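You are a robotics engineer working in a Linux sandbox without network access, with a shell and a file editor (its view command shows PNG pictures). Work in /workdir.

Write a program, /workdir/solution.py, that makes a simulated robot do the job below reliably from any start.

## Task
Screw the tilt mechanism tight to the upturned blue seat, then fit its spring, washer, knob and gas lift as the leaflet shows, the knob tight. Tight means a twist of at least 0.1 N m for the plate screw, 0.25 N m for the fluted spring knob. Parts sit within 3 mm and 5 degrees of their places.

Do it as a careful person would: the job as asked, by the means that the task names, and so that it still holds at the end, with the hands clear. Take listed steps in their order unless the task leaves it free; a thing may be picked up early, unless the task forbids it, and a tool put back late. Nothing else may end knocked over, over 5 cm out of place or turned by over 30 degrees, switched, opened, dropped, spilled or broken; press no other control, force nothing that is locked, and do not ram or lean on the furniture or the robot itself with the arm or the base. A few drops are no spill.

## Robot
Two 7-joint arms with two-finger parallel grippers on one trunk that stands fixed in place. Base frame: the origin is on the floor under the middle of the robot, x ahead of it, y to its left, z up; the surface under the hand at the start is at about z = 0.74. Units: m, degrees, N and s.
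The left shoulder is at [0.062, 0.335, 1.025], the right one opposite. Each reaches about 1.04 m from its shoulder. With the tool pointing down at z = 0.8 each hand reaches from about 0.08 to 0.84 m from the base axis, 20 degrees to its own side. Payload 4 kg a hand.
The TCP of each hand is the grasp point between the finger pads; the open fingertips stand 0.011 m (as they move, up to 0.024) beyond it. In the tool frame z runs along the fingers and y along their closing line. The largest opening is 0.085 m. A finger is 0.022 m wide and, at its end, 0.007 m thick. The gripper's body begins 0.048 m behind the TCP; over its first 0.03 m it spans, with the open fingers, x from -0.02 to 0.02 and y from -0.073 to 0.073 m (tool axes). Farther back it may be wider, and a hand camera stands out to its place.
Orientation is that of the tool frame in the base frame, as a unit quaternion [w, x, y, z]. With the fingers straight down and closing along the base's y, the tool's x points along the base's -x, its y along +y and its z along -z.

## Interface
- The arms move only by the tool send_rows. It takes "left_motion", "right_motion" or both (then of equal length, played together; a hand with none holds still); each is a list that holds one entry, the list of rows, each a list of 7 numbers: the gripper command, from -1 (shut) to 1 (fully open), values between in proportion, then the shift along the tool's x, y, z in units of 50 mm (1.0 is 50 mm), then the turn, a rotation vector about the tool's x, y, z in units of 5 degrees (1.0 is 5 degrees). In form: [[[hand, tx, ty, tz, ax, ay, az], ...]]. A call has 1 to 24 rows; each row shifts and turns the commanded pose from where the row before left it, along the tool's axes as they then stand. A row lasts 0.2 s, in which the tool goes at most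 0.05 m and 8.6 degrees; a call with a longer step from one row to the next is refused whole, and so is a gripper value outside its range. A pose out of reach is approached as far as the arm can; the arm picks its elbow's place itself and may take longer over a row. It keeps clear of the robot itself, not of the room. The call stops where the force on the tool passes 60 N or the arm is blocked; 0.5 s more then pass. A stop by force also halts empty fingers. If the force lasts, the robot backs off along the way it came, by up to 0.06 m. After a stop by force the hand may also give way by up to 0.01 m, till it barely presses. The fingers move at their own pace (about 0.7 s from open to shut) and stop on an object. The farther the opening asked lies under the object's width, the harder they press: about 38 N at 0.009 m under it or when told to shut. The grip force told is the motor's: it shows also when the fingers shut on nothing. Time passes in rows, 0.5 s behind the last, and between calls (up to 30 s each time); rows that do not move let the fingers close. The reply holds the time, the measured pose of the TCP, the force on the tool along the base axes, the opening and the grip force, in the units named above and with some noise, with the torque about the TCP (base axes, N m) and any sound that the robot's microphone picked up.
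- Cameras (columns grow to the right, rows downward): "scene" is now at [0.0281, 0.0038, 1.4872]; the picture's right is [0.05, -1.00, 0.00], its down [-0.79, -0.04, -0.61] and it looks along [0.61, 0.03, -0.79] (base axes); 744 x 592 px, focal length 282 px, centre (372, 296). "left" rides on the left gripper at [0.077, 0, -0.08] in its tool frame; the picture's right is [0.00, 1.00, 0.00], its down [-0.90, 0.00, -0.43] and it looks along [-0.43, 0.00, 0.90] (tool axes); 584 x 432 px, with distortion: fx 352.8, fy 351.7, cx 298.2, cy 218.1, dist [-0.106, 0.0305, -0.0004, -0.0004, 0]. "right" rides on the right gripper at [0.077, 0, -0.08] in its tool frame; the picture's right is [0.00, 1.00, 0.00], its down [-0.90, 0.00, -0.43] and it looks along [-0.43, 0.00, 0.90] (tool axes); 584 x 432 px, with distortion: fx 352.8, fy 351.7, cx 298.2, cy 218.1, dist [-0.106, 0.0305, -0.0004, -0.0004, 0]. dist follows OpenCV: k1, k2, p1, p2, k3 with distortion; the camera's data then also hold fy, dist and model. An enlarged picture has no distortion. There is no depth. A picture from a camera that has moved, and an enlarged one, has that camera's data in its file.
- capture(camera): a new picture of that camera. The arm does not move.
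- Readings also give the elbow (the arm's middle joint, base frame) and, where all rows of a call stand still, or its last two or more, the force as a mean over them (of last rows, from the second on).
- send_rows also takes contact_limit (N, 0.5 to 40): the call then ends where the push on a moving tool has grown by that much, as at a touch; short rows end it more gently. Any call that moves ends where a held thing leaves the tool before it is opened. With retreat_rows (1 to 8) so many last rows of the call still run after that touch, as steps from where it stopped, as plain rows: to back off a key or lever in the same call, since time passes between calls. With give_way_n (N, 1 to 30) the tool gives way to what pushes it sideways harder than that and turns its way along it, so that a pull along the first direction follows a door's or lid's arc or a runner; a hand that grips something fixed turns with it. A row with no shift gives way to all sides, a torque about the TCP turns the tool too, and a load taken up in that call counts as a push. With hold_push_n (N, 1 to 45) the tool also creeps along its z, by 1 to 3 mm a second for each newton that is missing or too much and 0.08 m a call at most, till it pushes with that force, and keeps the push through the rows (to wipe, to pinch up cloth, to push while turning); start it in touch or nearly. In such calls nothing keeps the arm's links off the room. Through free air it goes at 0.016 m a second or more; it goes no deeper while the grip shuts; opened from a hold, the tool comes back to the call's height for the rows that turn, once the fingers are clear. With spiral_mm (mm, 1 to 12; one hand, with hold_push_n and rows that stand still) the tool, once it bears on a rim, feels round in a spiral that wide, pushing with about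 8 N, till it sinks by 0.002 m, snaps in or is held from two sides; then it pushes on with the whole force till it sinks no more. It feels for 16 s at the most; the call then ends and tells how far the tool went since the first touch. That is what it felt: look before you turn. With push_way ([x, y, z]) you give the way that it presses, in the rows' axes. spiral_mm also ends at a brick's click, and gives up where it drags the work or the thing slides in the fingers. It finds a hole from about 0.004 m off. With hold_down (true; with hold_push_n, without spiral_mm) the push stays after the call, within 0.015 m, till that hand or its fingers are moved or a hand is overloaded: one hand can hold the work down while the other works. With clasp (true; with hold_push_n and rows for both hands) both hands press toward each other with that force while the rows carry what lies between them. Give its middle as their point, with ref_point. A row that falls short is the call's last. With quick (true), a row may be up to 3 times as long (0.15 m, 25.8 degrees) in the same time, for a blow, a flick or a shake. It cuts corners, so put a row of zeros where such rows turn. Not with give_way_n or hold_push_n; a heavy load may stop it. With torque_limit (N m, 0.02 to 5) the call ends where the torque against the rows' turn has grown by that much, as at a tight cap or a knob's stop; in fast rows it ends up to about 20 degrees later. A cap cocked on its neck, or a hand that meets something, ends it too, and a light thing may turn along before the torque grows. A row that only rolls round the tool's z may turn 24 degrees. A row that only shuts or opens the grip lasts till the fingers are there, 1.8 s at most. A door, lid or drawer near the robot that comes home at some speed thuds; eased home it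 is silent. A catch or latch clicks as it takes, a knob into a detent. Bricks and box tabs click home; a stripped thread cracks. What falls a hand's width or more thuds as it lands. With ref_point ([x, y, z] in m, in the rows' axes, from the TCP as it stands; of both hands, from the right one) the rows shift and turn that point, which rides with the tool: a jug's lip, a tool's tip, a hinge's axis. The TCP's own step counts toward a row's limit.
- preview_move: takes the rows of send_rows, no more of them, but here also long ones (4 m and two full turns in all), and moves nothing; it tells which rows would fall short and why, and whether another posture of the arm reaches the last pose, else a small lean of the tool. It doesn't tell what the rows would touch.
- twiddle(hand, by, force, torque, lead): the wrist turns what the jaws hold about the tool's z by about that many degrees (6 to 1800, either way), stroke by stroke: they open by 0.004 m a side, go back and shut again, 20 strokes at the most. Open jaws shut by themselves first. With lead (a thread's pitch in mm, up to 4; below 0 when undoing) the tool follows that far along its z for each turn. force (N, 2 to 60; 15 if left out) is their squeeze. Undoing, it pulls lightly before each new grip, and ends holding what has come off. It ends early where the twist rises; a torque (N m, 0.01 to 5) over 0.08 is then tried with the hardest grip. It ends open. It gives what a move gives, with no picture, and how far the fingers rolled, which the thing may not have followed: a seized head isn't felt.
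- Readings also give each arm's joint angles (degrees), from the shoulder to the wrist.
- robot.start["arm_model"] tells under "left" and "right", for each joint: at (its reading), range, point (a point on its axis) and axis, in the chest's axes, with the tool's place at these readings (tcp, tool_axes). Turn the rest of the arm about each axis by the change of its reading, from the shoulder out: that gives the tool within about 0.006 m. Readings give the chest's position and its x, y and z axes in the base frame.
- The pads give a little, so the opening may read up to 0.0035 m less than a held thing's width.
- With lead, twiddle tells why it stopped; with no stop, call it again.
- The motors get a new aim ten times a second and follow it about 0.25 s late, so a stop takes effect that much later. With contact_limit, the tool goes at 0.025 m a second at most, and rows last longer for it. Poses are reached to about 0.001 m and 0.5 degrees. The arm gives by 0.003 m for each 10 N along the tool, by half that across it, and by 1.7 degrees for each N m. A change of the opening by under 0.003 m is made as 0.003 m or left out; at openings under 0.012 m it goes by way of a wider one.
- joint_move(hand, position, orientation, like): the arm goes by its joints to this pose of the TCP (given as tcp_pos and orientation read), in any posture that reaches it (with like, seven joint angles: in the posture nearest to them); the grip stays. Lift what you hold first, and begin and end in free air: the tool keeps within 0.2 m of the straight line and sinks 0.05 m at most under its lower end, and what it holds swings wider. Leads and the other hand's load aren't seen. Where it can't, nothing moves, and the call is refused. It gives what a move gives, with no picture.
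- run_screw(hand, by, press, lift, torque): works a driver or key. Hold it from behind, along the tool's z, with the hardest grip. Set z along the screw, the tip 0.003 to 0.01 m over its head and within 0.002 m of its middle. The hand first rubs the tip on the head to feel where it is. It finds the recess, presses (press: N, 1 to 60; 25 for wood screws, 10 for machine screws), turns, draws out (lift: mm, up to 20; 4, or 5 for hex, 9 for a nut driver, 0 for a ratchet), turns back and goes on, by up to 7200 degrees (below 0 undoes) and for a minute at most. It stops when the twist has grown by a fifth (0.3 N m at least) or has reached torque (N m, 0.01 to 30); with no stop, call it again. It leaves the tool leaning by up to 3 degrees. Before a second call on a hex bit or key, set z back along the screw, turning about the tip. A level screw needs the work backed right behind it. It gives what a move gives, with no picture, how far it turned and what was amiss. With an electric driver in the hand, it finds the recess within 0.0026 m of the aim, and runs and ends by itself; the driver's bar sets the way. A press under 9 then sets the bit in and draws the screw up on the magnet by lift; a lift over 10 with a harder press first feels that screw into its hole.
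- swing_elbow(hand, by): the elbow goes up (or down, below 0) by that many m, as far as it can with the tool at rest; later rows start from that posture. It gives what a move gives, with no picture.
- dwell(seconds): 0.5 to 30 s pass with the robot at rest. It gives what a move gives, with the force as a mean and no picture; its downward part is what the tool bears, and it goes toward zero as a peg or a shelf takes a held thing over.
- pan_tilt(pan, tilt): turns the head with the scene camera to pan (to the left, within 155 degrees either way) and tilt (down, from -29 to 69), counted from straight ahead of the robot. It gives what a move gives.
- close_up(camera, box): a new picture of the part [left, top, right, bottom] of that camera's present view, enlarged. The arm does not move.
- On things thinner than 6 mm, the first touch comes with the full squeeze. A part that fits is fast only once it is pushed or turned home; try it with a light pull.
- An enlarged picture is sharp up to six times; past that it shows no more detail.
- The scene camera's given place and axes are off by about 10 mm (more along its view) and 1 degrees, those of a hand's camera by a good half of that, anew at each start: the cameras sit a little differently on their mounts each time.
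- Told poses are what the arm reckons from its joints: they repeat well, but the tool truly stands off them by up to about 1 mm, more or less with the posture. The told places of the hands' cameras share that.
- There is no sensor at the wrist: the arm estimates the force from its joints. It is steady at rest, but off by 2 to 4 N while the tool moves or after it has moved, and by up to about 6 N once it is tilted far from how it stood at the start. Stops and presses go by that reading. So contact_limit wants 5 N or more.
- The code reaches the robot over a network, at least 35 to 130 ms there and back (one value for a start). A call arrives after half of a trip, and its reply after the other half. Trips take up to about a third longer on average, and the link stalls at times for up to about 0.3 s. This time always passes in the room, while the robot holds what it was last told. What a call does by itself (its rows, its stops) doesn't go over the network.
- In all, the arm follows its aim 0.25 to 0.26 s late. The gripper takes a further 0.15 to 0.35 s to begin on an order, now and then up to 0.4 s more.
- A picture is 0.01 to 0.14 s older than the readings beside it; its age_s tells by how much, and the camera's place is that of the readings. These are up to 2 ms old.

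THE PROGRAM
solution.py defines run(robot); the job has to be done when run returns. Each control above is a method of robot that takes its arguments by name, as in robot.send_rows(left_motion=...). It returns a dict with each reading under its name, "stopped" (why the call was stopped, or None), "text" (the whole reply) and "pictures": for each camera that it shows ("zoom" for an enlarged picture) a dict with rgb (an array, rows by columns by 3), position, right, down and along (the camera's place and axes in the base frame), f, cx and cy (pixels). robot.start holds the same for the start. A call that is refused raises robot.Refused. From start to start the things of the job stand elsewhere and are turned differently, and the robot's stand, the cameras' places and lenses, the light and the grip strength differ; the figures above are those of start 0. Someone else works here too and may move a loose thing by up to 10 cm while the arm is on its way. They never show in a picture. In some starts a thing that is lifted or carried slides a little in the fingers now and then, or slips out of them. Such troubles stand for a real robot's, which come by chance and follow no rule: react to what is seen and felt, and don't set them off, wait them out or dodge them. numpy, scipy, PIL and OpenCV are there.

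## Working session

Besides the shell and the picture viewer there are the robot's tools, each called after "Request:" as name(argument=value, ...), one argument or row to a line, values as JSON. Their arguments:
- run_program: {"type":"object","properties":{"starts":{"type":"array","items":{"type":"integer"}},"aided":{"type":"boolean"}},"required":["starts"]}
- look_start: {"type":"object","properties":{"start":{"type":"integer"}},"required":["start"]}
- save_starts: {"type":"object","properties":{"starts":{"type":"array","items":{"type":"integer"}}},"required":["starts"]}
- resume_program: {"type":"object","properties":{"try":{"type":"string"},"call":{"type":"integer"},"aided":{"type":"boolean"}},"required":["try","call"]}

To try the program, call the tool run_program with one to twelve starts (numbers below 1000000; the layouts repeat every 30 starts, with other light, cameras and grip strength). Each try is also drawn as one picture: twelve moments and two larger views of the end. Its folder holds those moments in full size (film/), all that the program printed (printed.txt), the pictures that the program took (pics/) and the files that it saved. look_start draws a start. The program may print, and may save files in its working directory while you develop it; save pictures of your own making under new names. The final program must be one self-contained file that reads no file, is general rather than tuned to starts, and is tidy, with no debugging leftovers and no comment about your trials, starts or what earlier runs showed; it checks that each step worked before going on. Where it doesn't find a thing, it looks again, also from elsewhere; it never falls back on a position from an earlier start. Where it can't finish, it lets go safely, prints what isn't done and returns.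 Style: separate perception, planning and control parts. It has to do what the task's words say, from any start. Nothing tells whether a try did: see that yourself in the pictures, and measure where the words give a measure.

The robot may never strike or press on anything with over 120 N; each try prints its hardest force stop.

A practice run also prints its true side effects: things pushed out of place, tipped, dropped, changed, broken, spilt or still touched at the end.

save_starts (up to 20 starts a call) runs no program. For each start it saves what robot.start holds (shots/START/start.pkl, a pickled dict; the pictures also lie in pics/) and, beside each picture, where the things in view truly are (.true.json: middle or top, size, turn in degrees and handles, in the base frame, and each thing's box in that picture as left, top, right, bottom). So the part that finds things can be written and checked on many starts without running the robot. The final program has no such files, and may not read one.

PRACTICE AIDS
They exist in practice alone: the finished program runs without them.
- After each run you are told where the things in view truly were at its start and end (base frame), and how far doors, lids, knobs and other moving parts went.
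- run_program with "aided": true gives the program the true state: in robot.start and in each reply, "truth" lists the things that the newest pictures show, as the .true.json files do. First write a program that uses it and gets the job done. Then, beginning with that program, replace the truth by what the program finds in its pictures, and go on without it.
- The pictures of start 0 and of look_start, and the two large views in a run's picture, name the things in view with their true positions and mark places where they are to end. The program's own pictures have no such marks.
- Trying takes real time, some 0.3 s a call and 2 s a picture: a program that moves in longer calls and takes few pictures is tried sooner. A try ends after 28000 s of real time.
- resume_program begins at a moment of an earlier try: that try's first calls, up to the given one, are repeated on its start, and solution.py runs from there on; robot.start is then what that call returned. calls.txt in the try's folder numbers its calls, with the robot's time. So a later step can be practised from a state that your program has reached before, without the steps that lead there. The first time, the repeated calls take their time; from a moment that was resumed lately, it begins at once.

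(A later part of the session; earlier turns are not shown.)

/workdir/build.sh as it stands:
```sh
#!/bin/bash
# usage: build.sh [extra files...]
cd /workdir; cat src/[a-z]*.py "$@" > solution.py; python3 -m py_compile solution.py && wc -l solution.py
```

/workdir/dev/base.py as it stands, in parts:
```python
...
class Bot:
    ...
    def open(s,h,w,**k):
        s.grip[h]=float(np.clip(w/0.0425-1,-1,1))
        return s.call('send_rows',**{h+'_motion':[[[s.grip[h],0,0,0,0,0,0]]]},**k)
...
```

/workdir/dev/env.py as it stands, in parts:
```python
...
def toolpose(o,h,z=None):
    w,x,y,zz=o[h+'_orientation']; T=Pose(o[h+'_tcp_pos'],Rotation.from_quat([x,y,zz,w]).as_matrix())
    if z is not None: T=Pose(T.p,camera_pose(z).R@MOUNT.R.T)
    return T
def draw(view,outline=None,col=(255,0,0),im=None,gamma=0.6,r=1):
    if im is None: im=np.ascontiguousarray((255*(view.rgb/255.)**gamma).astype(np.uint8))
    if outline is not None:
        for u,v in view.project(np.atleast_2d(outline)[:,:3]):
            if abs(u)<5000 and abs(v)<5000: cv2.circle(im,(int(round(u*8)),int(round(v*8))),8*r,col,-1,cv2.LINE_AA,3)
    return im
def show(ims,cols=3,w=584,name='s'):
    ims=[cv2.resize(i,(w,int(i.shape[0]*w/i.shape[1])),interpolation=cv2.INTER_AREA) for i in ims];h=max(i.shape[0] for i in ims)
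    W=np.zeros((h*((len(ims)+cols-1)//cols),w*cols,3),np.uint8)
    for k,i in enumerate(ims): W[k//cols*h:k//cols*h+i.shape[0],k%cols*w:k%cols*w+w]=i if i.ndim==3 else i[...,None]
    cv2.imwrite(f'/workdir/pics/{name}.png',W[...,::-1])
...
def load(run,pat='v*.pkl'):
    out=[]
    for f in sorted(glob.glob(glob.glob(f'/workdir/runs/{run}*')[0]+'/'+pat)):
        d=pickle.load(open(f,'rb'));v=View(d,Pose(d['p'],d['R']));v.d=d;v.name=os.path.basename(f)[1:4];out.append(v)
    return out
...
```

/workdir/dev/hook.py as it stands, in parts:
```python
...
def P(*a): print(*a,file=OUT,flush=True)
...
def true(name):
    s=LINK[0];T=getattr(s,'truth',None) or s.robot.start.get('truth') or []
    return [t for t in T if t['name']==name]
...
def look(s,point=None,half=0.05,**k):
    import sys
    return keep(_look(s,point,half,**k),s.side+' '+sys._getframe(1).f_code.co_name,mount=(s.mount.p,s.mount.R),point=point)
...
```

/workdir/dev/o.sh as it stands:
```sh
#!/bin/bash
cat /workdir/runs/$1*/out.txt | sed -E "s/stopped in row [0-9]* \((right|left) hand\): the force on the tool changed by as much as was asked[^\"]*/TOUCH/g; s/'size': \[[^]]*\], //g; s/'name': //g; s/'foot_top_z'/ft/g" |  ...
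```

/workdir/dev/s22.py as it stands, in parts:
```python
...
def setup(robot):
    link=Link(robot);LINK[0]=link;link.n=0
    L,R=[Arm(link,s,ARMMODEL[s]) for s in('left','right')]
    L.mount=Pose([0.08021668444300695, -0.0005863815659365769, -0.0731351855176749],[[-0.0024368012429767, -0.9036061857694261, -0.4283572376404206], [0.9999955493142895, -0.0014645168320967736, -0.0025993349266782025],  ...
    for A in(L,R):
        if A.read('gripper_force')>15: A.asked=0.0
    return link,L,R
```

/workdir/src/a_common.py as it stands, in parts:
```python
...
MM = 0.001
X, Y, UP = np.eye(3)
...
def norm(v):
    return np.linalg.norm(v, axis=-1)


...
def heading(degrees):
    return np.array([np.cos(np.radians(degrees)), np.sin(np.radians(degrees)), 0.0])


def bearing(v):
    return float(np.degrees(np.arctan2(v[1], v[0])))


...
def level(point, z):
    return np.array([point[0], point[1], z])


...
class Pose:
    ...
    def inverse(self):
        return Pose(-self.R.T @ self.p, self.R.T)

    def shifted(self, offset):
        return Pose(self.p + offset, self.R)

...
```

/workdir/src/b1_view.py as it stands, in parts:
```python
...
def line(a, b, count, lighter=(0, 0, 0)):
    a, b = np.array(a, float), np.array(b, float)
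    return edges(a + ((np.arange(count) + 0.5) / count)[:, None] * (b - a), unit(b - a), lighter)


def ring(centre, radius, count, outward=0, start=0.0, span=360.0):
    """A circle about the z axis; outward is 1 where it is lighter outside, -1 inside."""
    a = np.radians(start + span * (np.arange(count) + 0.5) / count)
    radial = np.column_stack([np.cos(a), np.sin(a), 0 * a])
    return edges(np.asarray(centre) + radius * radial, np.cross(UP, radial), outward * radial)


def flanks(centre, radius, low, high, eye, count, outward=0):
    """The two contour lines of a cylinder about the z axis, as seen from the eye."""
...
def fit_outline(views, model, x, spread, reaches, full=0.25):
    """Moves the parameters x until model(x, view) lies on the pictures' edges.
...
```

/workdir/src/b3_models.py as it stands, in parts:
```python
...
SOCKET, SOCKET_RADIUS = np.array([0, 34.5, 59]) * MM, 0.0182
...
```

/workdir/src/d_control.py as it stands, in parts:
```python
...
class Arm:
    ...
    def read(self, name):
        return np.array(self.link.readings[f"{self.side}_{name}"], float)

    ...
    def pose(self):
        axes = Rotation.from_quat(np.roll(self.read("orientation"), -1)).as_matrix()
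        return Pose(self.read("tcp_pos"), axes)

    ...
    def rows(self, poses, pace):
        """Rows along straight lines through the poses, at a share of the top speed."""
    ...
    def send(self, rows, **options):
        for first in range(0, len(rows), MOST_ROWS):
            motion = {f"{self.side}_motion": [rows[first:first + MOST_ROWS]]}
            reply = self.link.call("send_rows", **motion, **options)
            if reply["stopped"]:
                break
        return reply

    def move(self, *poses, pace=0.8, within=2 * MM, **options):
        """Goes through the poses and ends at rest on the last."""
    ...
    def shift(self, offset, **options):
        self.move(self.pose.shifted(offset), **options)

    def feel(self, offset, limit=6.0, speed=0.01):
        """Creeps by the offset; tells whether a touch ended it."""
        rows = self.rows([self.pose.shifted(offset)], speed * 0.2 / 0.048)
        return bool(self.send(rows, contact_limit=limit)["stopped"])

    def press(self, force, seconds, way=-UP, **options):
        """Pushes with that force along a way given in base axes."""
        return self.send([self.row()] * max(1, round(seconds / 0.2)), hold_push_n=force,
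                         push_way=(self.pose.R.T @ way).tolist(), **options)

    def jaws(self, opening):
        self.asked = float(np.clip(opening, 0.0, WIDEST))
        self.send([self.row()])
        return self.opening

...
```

View /workdir/pics/s.png

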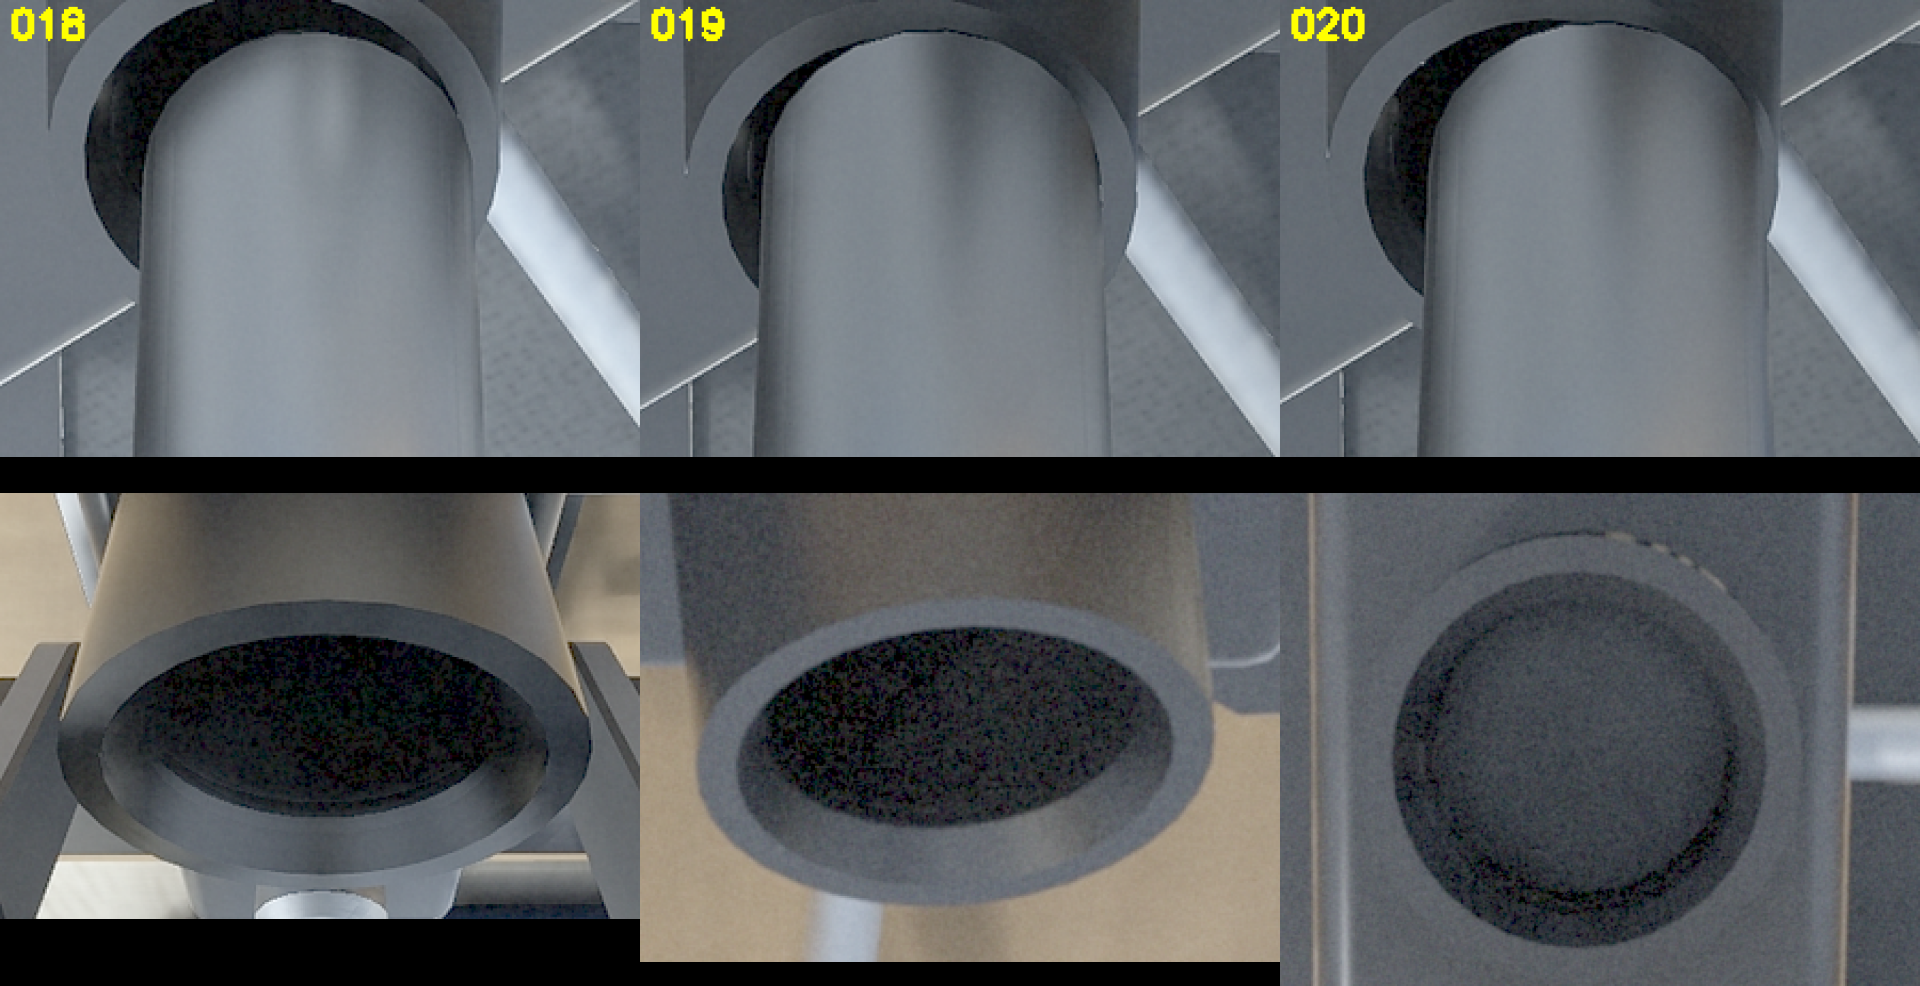

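```bash
cd /workdir; cat > dev/g5.py <<'EOF'
exec(open('/workdir/dev/env.py').read())
ims=[]
V=load('013_start22');V2=load('012_start22');c=np.array([0.5683,0.3664,0.7486])
W=[V[8],V2[16]]
m=lambda x,v:np.vstack([ring(x[:3],x[3],48),ring(x[:3],x[4],24,1,bearing(v.eye-x[:3])-90,180),flanks(x[:3],x[3],.749+.035,x[2],v.eye,10)])
x,q=fit_outline(W,m,np.r_[c+[0,.0345,.056],.0178,.015],[.002]*3+[.001]*2,np.array([1.5,1,.6,.4,.3])*MM,0.15);print((x-np.r_[c,0,0])*1e3,q)
ims+=[draw(v,m(x,v)) for v in W]
V=load('011_start4');c=np.array([.568,.438,.749]);W=[V[i] for i in(16,19,22,25)]
x,q=fit_outline(W,m,np.r_[c+[0,.0345,.057],.0178,.015],[.002]*3+[.001]*2,np.array([2,1.5,1,.6])*MM,0.15);print((x-np.r_[c,0,0])*1e3,q)
ims+=[draw(v,m(x,v)) for v in W[2:]]
V=load('018');W=V[2:5]
def m(x,v):
    c=level(x,0);b=bearing(v.eye-c)
    return np.vstack([flanks(c,x[2],x[3]+.002,x[3]+.08,v.eye,20,1),ring(level(c,x[3]),x[2],20,1,b-70,140),flanks(c,x[4],.8,x[3]-.03,v.eye,10),
      flanks(c,x[5],.752,.785,v.eye,8),ring(level(c,x[6]),x[5],16,0,b-90,180),ring(level(c,x[6]),x[7],12,0,b-80,160)])
x,q=fit_outline(W,m,[.753,.314,.025,.858,.014,.024,.789,.015],[.002]*8,np.array([5,3,2,1,.6])*MM,0.15);print(x,q)
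ims+=[draw(v,m(x,v)) for v in W[::2]]
# in hand, lifted
T0=toolpose(V[4].d['readings'],'left');v=V[6];T1=toolpose(v.d['readings'],'left');f=(T1@T0.inverse())([x[0],x[1],.749]);print(f)
def m2(y,v):
    b=bearing(v.eye-y[:3]);out=[ring(y[:3],y[3],20,0,b-75,150)]
    for s in(1,-1):
        n=heading(b+s*np.degrees(np.arccos(.014/norm((v.eye-y[:3])[:2]))))
        out+=[line(y[:3]+n*y[3],y[:3]+n*y[4]+.03*UP,12),line(y[:3]+n*y[4]+.035*UP,y[:3]+n*y[5]+.075*UP,12)]
    return np.vstack(out)
y,q=fit_outline([v],m2,np.r_[f,.013,.014,.014],[.002,.002,1e-5,.001,.001,.001],np.array([3,2,1,.6,.4])*MM,0.1);print(y,q)
ims.append(draw(v,m2(y,v)))
for r,i in(('018',9),('019',1)):
    v=load(r)[i];z,q=fit_outline([v],m2,np.r_[.646,.069,.851,y[3:]],[.003,.003,.002,1e-5,.001,.001],np.array([3,2,1,.6,.4])*MM,0.1);print(z,q)
    ms=lambda x,v:np.vstack([ring(x[:3],.0178,40,0,bearing(v.eye-x[:3])-120,240),ring(x[:3],.015,40,1,bearing(v.eye-x[:3])-110,220)])
    s,q=fit_outline([v],ms,[.646,.067,.851],[.003,.003,.002],np.array([2,1,.6,.4])*MM,0.1);print(s,q)
    ims.append(draw(v,ms(s,v),(0,255,0),draw(v,m2(z,v))))
show(ims,3,600)
EOF
python3 dev/g5.py
```

```text
[-0.2872 33.9422 56.4919 17.9773 14.947 ] 0.3804347826086957
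[-0.4642 33.7664 58.3682 17.7301 14.8148] 0.47554347826086957
[0.7539 0.3138 0.0247 0.8544 0.0137 0.0259 0.7887 0.0154] 0.6412429378531074
[0.7533 0.3144 0.7982]
[0.7562 0.3135 0.7982 0.0143 0.0143 0.0138] 0.8620689655172413
[0.648  0.068  0.8471 0.0143 0.0139 0.0139] 0.6785714285714286
[0.6466 0.0664 0.8511] 0.32142857142857145
[0.6465 0.0679 0.8517 0.0143 0.0143 0.0141] 0.7794117647058824
[0.6455 0.0678 0.853 ] 0.3783783783783784
```

View /workdir/pics/s.png

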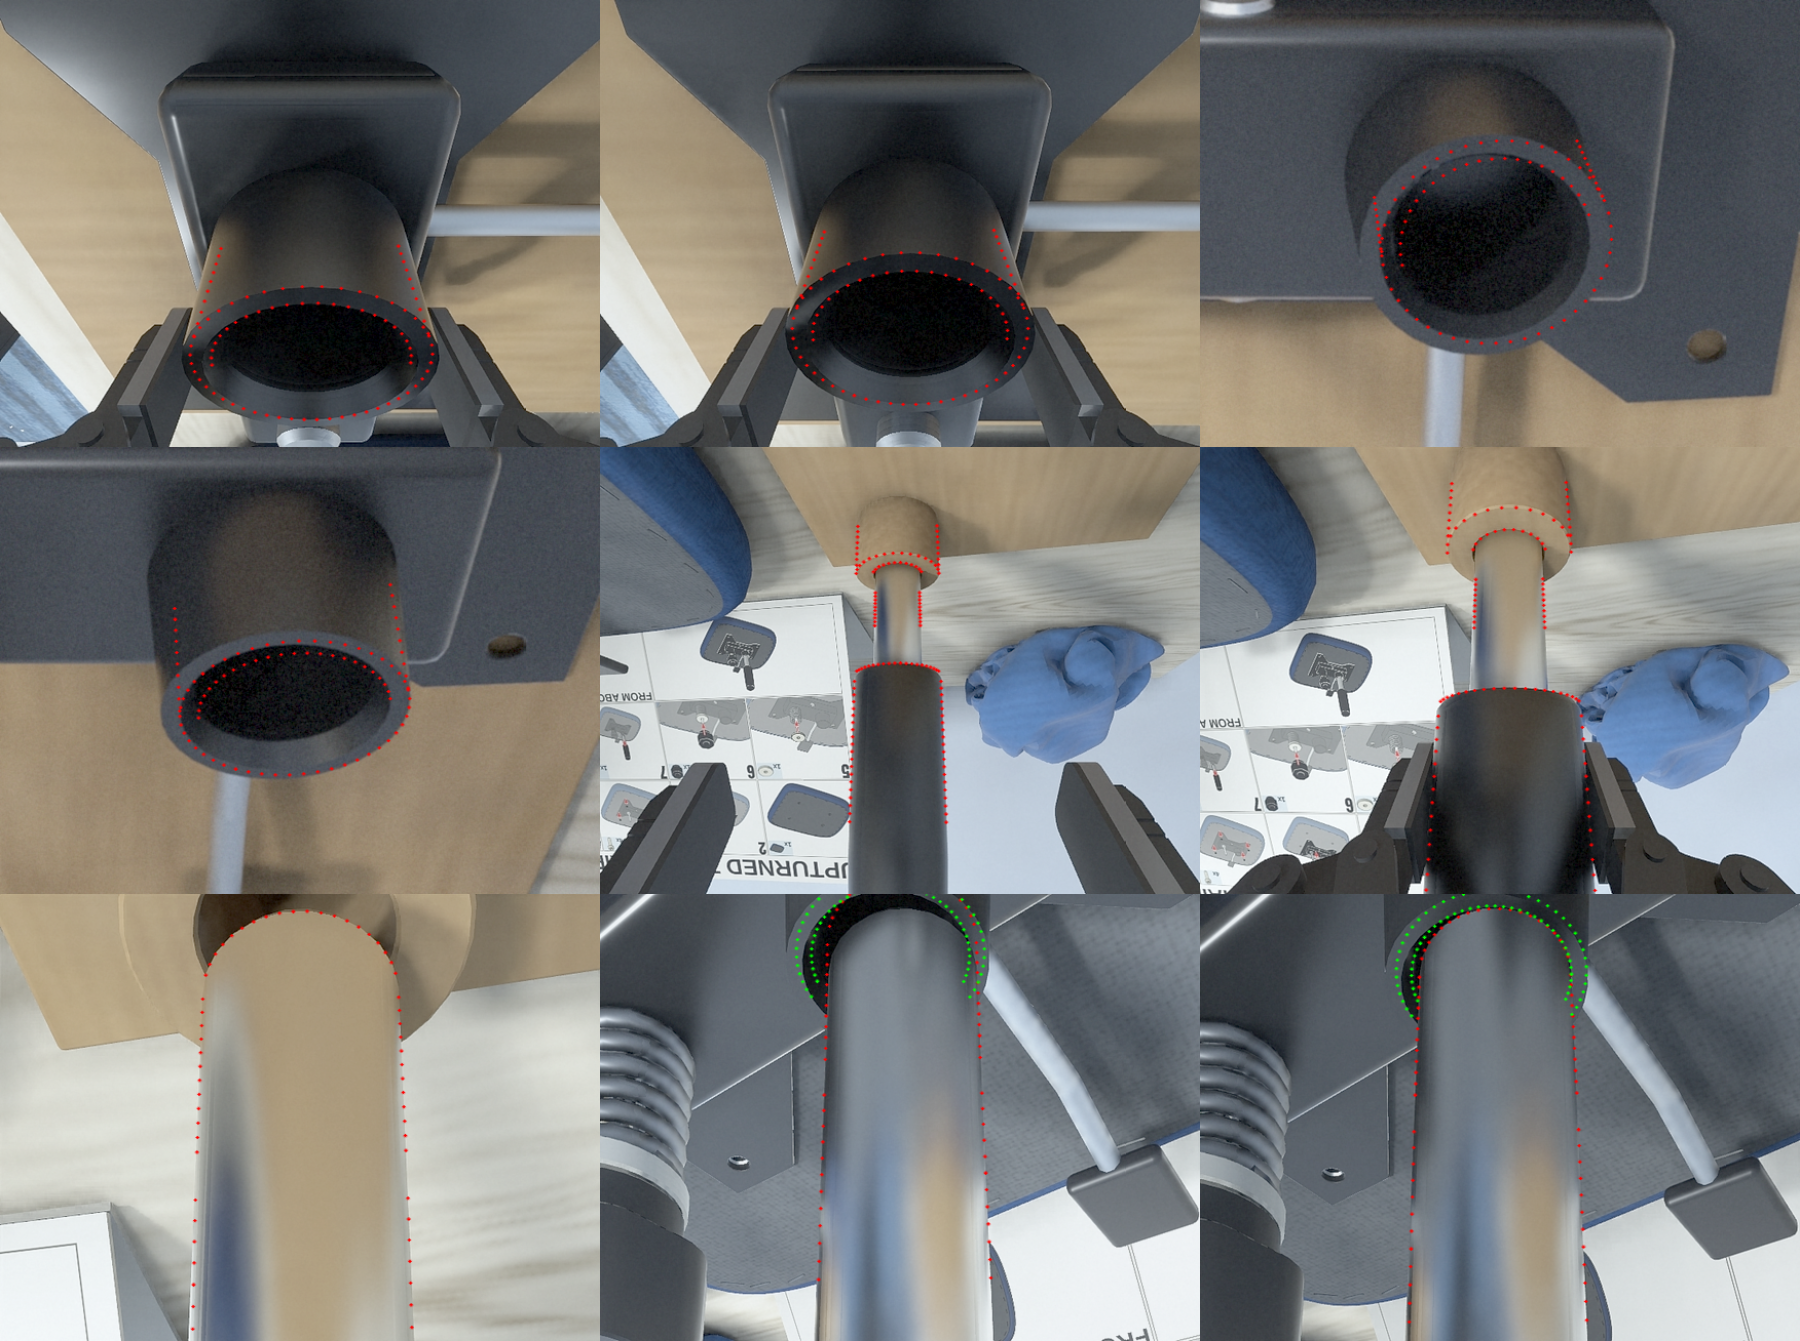

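```bash
cd /workdir; sed -i 's/\.056\],\.0178,\.015\]/.056],.0197,.0165]/; s/\.057\],\.0178,\.015\]/.057],.0197,.0165]/; s/ring(x\[:3\],\.0178/ring(x[:3],.0195/; s/ring(x\[:3\],\.015,40/ring(x[:3],.0165,40/' dev/g5.py; python3 dev/g5.py
```

```text
[-0.2394 35.4022 56.5613 19.0938 16.5909] 0.358695652173913
[-0.0266 34.6339 56.9755 19.5253 16.5746] 0.421195652173913
[0.7539 0.3138 0.0247 0.8544 0.0137 0.0259 0.7887 0.0154] 0.6412429378531074
[0.7533 0.3144 0.7982]
[0.7562 0.3135 0.7982 0.0143 0.0143 0.0138] 0.8620689655172413
[0.648  0.068  0.8471 0.0143 0.0139 0.0139] 0.6785714285714286
[0.6484 0.0645 0.8508] 0.8166666666666667
[0.6465 0.0679 0.8517 0.0143 0.0143 0.0141] 0.7794117647058824
[0.6475 0.0657 0.8506] 0.3611111111111111
```

```bash
cd /workdir; sed -i 's/SOCKET, SOCKET_RADIUS = .*/SOCKET, SOCKET_RADIUS, SOCKET_BORE = np.array([0, 35, 56]) * MM, 0.0195, 0.0165/; s/^HOUSING_TOP.*/HOUSING_TOP = 0.028/' src/b3_models.py; cat > dev/e8.py <<'EOF'
def run(robot):
    link,L,R=setup(robot);sock=np.array([0.6475,0.0335,0.795])+SOCKET
    L.move(L.pose.shifted([-0.001,-0.0024,-0.002]),within=0.3*MM);L.look(sock,0.04);P(true('short gas lift'))
    P(L.feel(-0.05*UP,6,0.01));L.show('in');L.look(sock,0.04);P(true('short gas lift'))
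    for f in(15,25,35,44):
        L.press(f,1.5);L.show(f);L.look(sock,0.04);P(true('short gas lift'))
    L.send(L.rows([L.pose.shifted(0.03*UP)],0.05));L.show('pull');L.look(sock,0.04);P(true('short gas lift'))
    L.send(L.rows([L.pose.shifted(0.006*UP)],0.05));L.show('pull');L.look(sock,0.04);P(true('short gas lift'))
    L.press(25,2);L.show('again')
    L.jaws(0.085);L.shift([-0.06,0.04,0.03]);L.look();P(true('short gas lift'),true('small tilt mechanism'))
EOF
./build.sh dev/hook.py dev/s22.py dev/e8.py
```

```text
709 solution.py
```

Request:
resume_program(
  try="018_start22",
  call=253,
  aided=true,
)

```text
start 22: the program ran to its end; ended at 520 s after 23 calls; force stops 0; side effects: none; picture: runs/021_start22/film.png
truly, at the start (base frame, m): blue task seat middle [0.648, 0.034, 0.767], turned -90.0 degrees; small tilt mechanism middle [0.608, 0.367, 0.798], turned -90.0 degrees; tilt spring middle [0.568, -0.231, 0.77], turned -90.0 degrees; spring washer middle [0.568, -0.351, 0.762], turned -90.0 degrees; short gas lift middle [0.753, 0.314, 0.871], turned -90.0 degrees; plate screw middle [0.503, -0.225, 0.761], turned -90.0 degrees; plate screw middle [0.542, -0.3, 0.753], turned 132.0 degrees; plate screw middle [0.647, -0.405, 0.744], turned 25.0 degrees; plate screw middle [0.503, -0.357, 0.761], turned -90.0 degrees; fluted spring knob middle [0.633, -0.291, 0.771], turned -90.0 degrees; electric cross screwdriver middle [0.756, -0.248, 0.899], turned -90.0 degrees; knob board middle [0.578, -0.291, 0.753], turned -90.0 degrees; cross screwdriver middle [0.757, -0.334, 0.841], turned -90.0 degrees; way bar (green end pushed in: it drives in; red: o middle [0.752, -0.248, 0.848], slid to 0.005 (shut -0.005,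 open 0.005); electric cross screwdriver shaft middle [0.757, -0.248, 0.795], turned to -0.1 degrees (shut 0.0, open 360.0); tool block middle [0.757, -0.291, 0.775], turned -90.0 degrees
truly, at the end (base frame, m): blue task seat middle [0.647, 0.034, 0.767], turned -90.0 degrees; small tilt mechanism middle [0.688, 0.033, 0.844], turned -90.0 degrees; tilt spring middle [0.648, -0.019, 0.844], turned -90.0 degrees; spring washer middle [0.647, -0.019, 0.868], turned -89.0 degrees; short gas lift middle [0.648, 0.065, 0.945], turned -116.0 degrees; plate screw middle [0.575, -0.054, 0.79], turned -172.0 degrees; plate screw middle [0.542, -0.3, 0.753], turned 132.0 degrees; plate screw middle [0.647, -0.405, 0.744], turned 25.0 degrees; plate screw middle [0.503, -0.357, 0.761], turned -90.0 degrees; fluted spring knob middle [0.647, -0.02, 0.894], turned -113.0 degrees; knob board middle [0.578, -0.291, 0.753], turned -90.0 degrees; mechanism board middle [0.638, 0.369, 0.764], turned -90.0 degrees; cross screwdriver middle [0.757, -0.334, 0.841], turned -90.0 degrees; electric cross screwdriver middle [0.759, -0.246, 0.899], turned -90.0 degrees; way bar (green end pushed in: it drives in; red: o middle [0.753, -0.247, 0.849], slid to 0.005 (shut -0.005, open 0.005); seat leaflet middle [0.953, 0.035, 0.873], turned -90.0 degrees
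truly, parts that move: way bar (green end pushed in: it drives in; red: o slides from -5 (shut) to 5 (open) mm: 5 at the start, 5 to 5 on the way, 5 at the end; electric cross screwdriver shaft turns from 0 (shut) to 360 (open) degrees: -0.1 at the start, -0.1 to -0.1 on the way, -0.1 at the end
```

```bash
cd /workdir; dev/o.sh 021 300
```

```text
[{'short gas lift', 'centre': [0.646, 0.066, 0.977], 'yaw': -115.0, 'tilt': 0, ft: [0.854, 1.1]}]
   call 5 send_rows {'contact_limit': 6} TOUCH"TOUCH"]
True
in left n 5 t 496.8 [0.6409 0.0697 0.9613] F [ 4.5  2.  -2.6] T [-0.58  0.45 -0.3 ] op 0.0492 38.6 J [ 34  29  22 106  93 -22  95]
[{'short gas lift', 'centre': [0.646, 0.067, 0.946], 'yaw': -115.0, 'tilt': 1, ft: [0.823, 1.069]}]
15 left n 7 t 499.1 [0.6414 0.0695 0.9611] F [3.4 2.6 8.1] T [-0.52  0.62 -0.51] op 0.0492 38.5 J [ 33  29  21 107  90 -22  97]
[{'short gas lift', 'centre': [0.647, 0.066, 0.946], 'yaw': -115.0, 'tilt': 1, ft: [0.823, 1.068]}]
25 left n 9 t 501.4 [0.6424 0.0692 0.961 ] F [ 2.   1.9 18.6] T [-0.5   0.21 -0.27] op 0.0492 38.4 J [ 33  29  21 107  86 -22 102]
[{'short gas lift', 'centre': [0.648, 0.066, 0.945], 'yaw': -115.0, 'tilt': 0, ft: [0.823, 1.068]}]
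35 left n 11 t 503.6 [0.6425 0.069  0.9609] F [-0.9  3.8 28.2] T [-0.7   0.37 -0.36] op 0.0492 38.9 J [ 33  29  21 108  83 -22 105]
[{'short gas lift', 'centre': [0.648, 0.065, 0.946], 'yaw': -115.0, 'tilt': 0, ft: [0.823, 1.068]}]
44 left n 13 t 505.9 [0.6431 0.0684 0.9543] F [ 0.1  3.  34.7] T [-0.54  0.37 -0.23] op 0.0492 38.5 J [ 33  30  21 109  77 -23 110]
[{'short gas lift', 'centre': [0.648, 0.065, 0.946], 'yaw': -116.0, 'tilt': 0, ft: [0.823, 1.068]}]
pull left n 15 t 509.2 [0.6414 0.0695 0.9545] F [ 7.  -0.8 -0.4] T [-0.19  0.4  -0.27] op 0.0492 38.4 J [ 33  29  20 107  89 -21  99]
[{'short gas lift', 'centre': [0.646, 0.067, 0.946], 'yaw': -116.0, 'tilt': 1, ft: [0.823, 1.069]}]
pull left n 17 t 511.3 [0.6411 0.07   0.9597] F [ 4.6  0.6 -8.7] T [-0.34  0.64 -0.35] op 0.0492 38.6 J [ 33  29  21 106  93 -22  94]
[{'short gas lift', 'centre': [0.645, 0.068, 0.951], 'yaw': -116.0, 'tilt': 2, ft: [0.828, 1.074]}]
again left n 19 t 513.9 [0.6431 0.068  0.954 ] F [ 0.6  2.1 18.7] T [-0.43  0.59 -0.29] op 0.0492 38.8 J [ 32  30  20 108  83 -22 105]
[{'short gas lift', 'centre': [0.648, 0.065, 0.945], 'yaw': -116.0, 'tilt': 0, ft: [0.823, 1.068]}] [{'small tilt mechanism', 'centre': [0.688, 0.033, 0.844], 'yaw': -90.0, 'tilt': 0, ft: [0.795, 0.893]}]
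```

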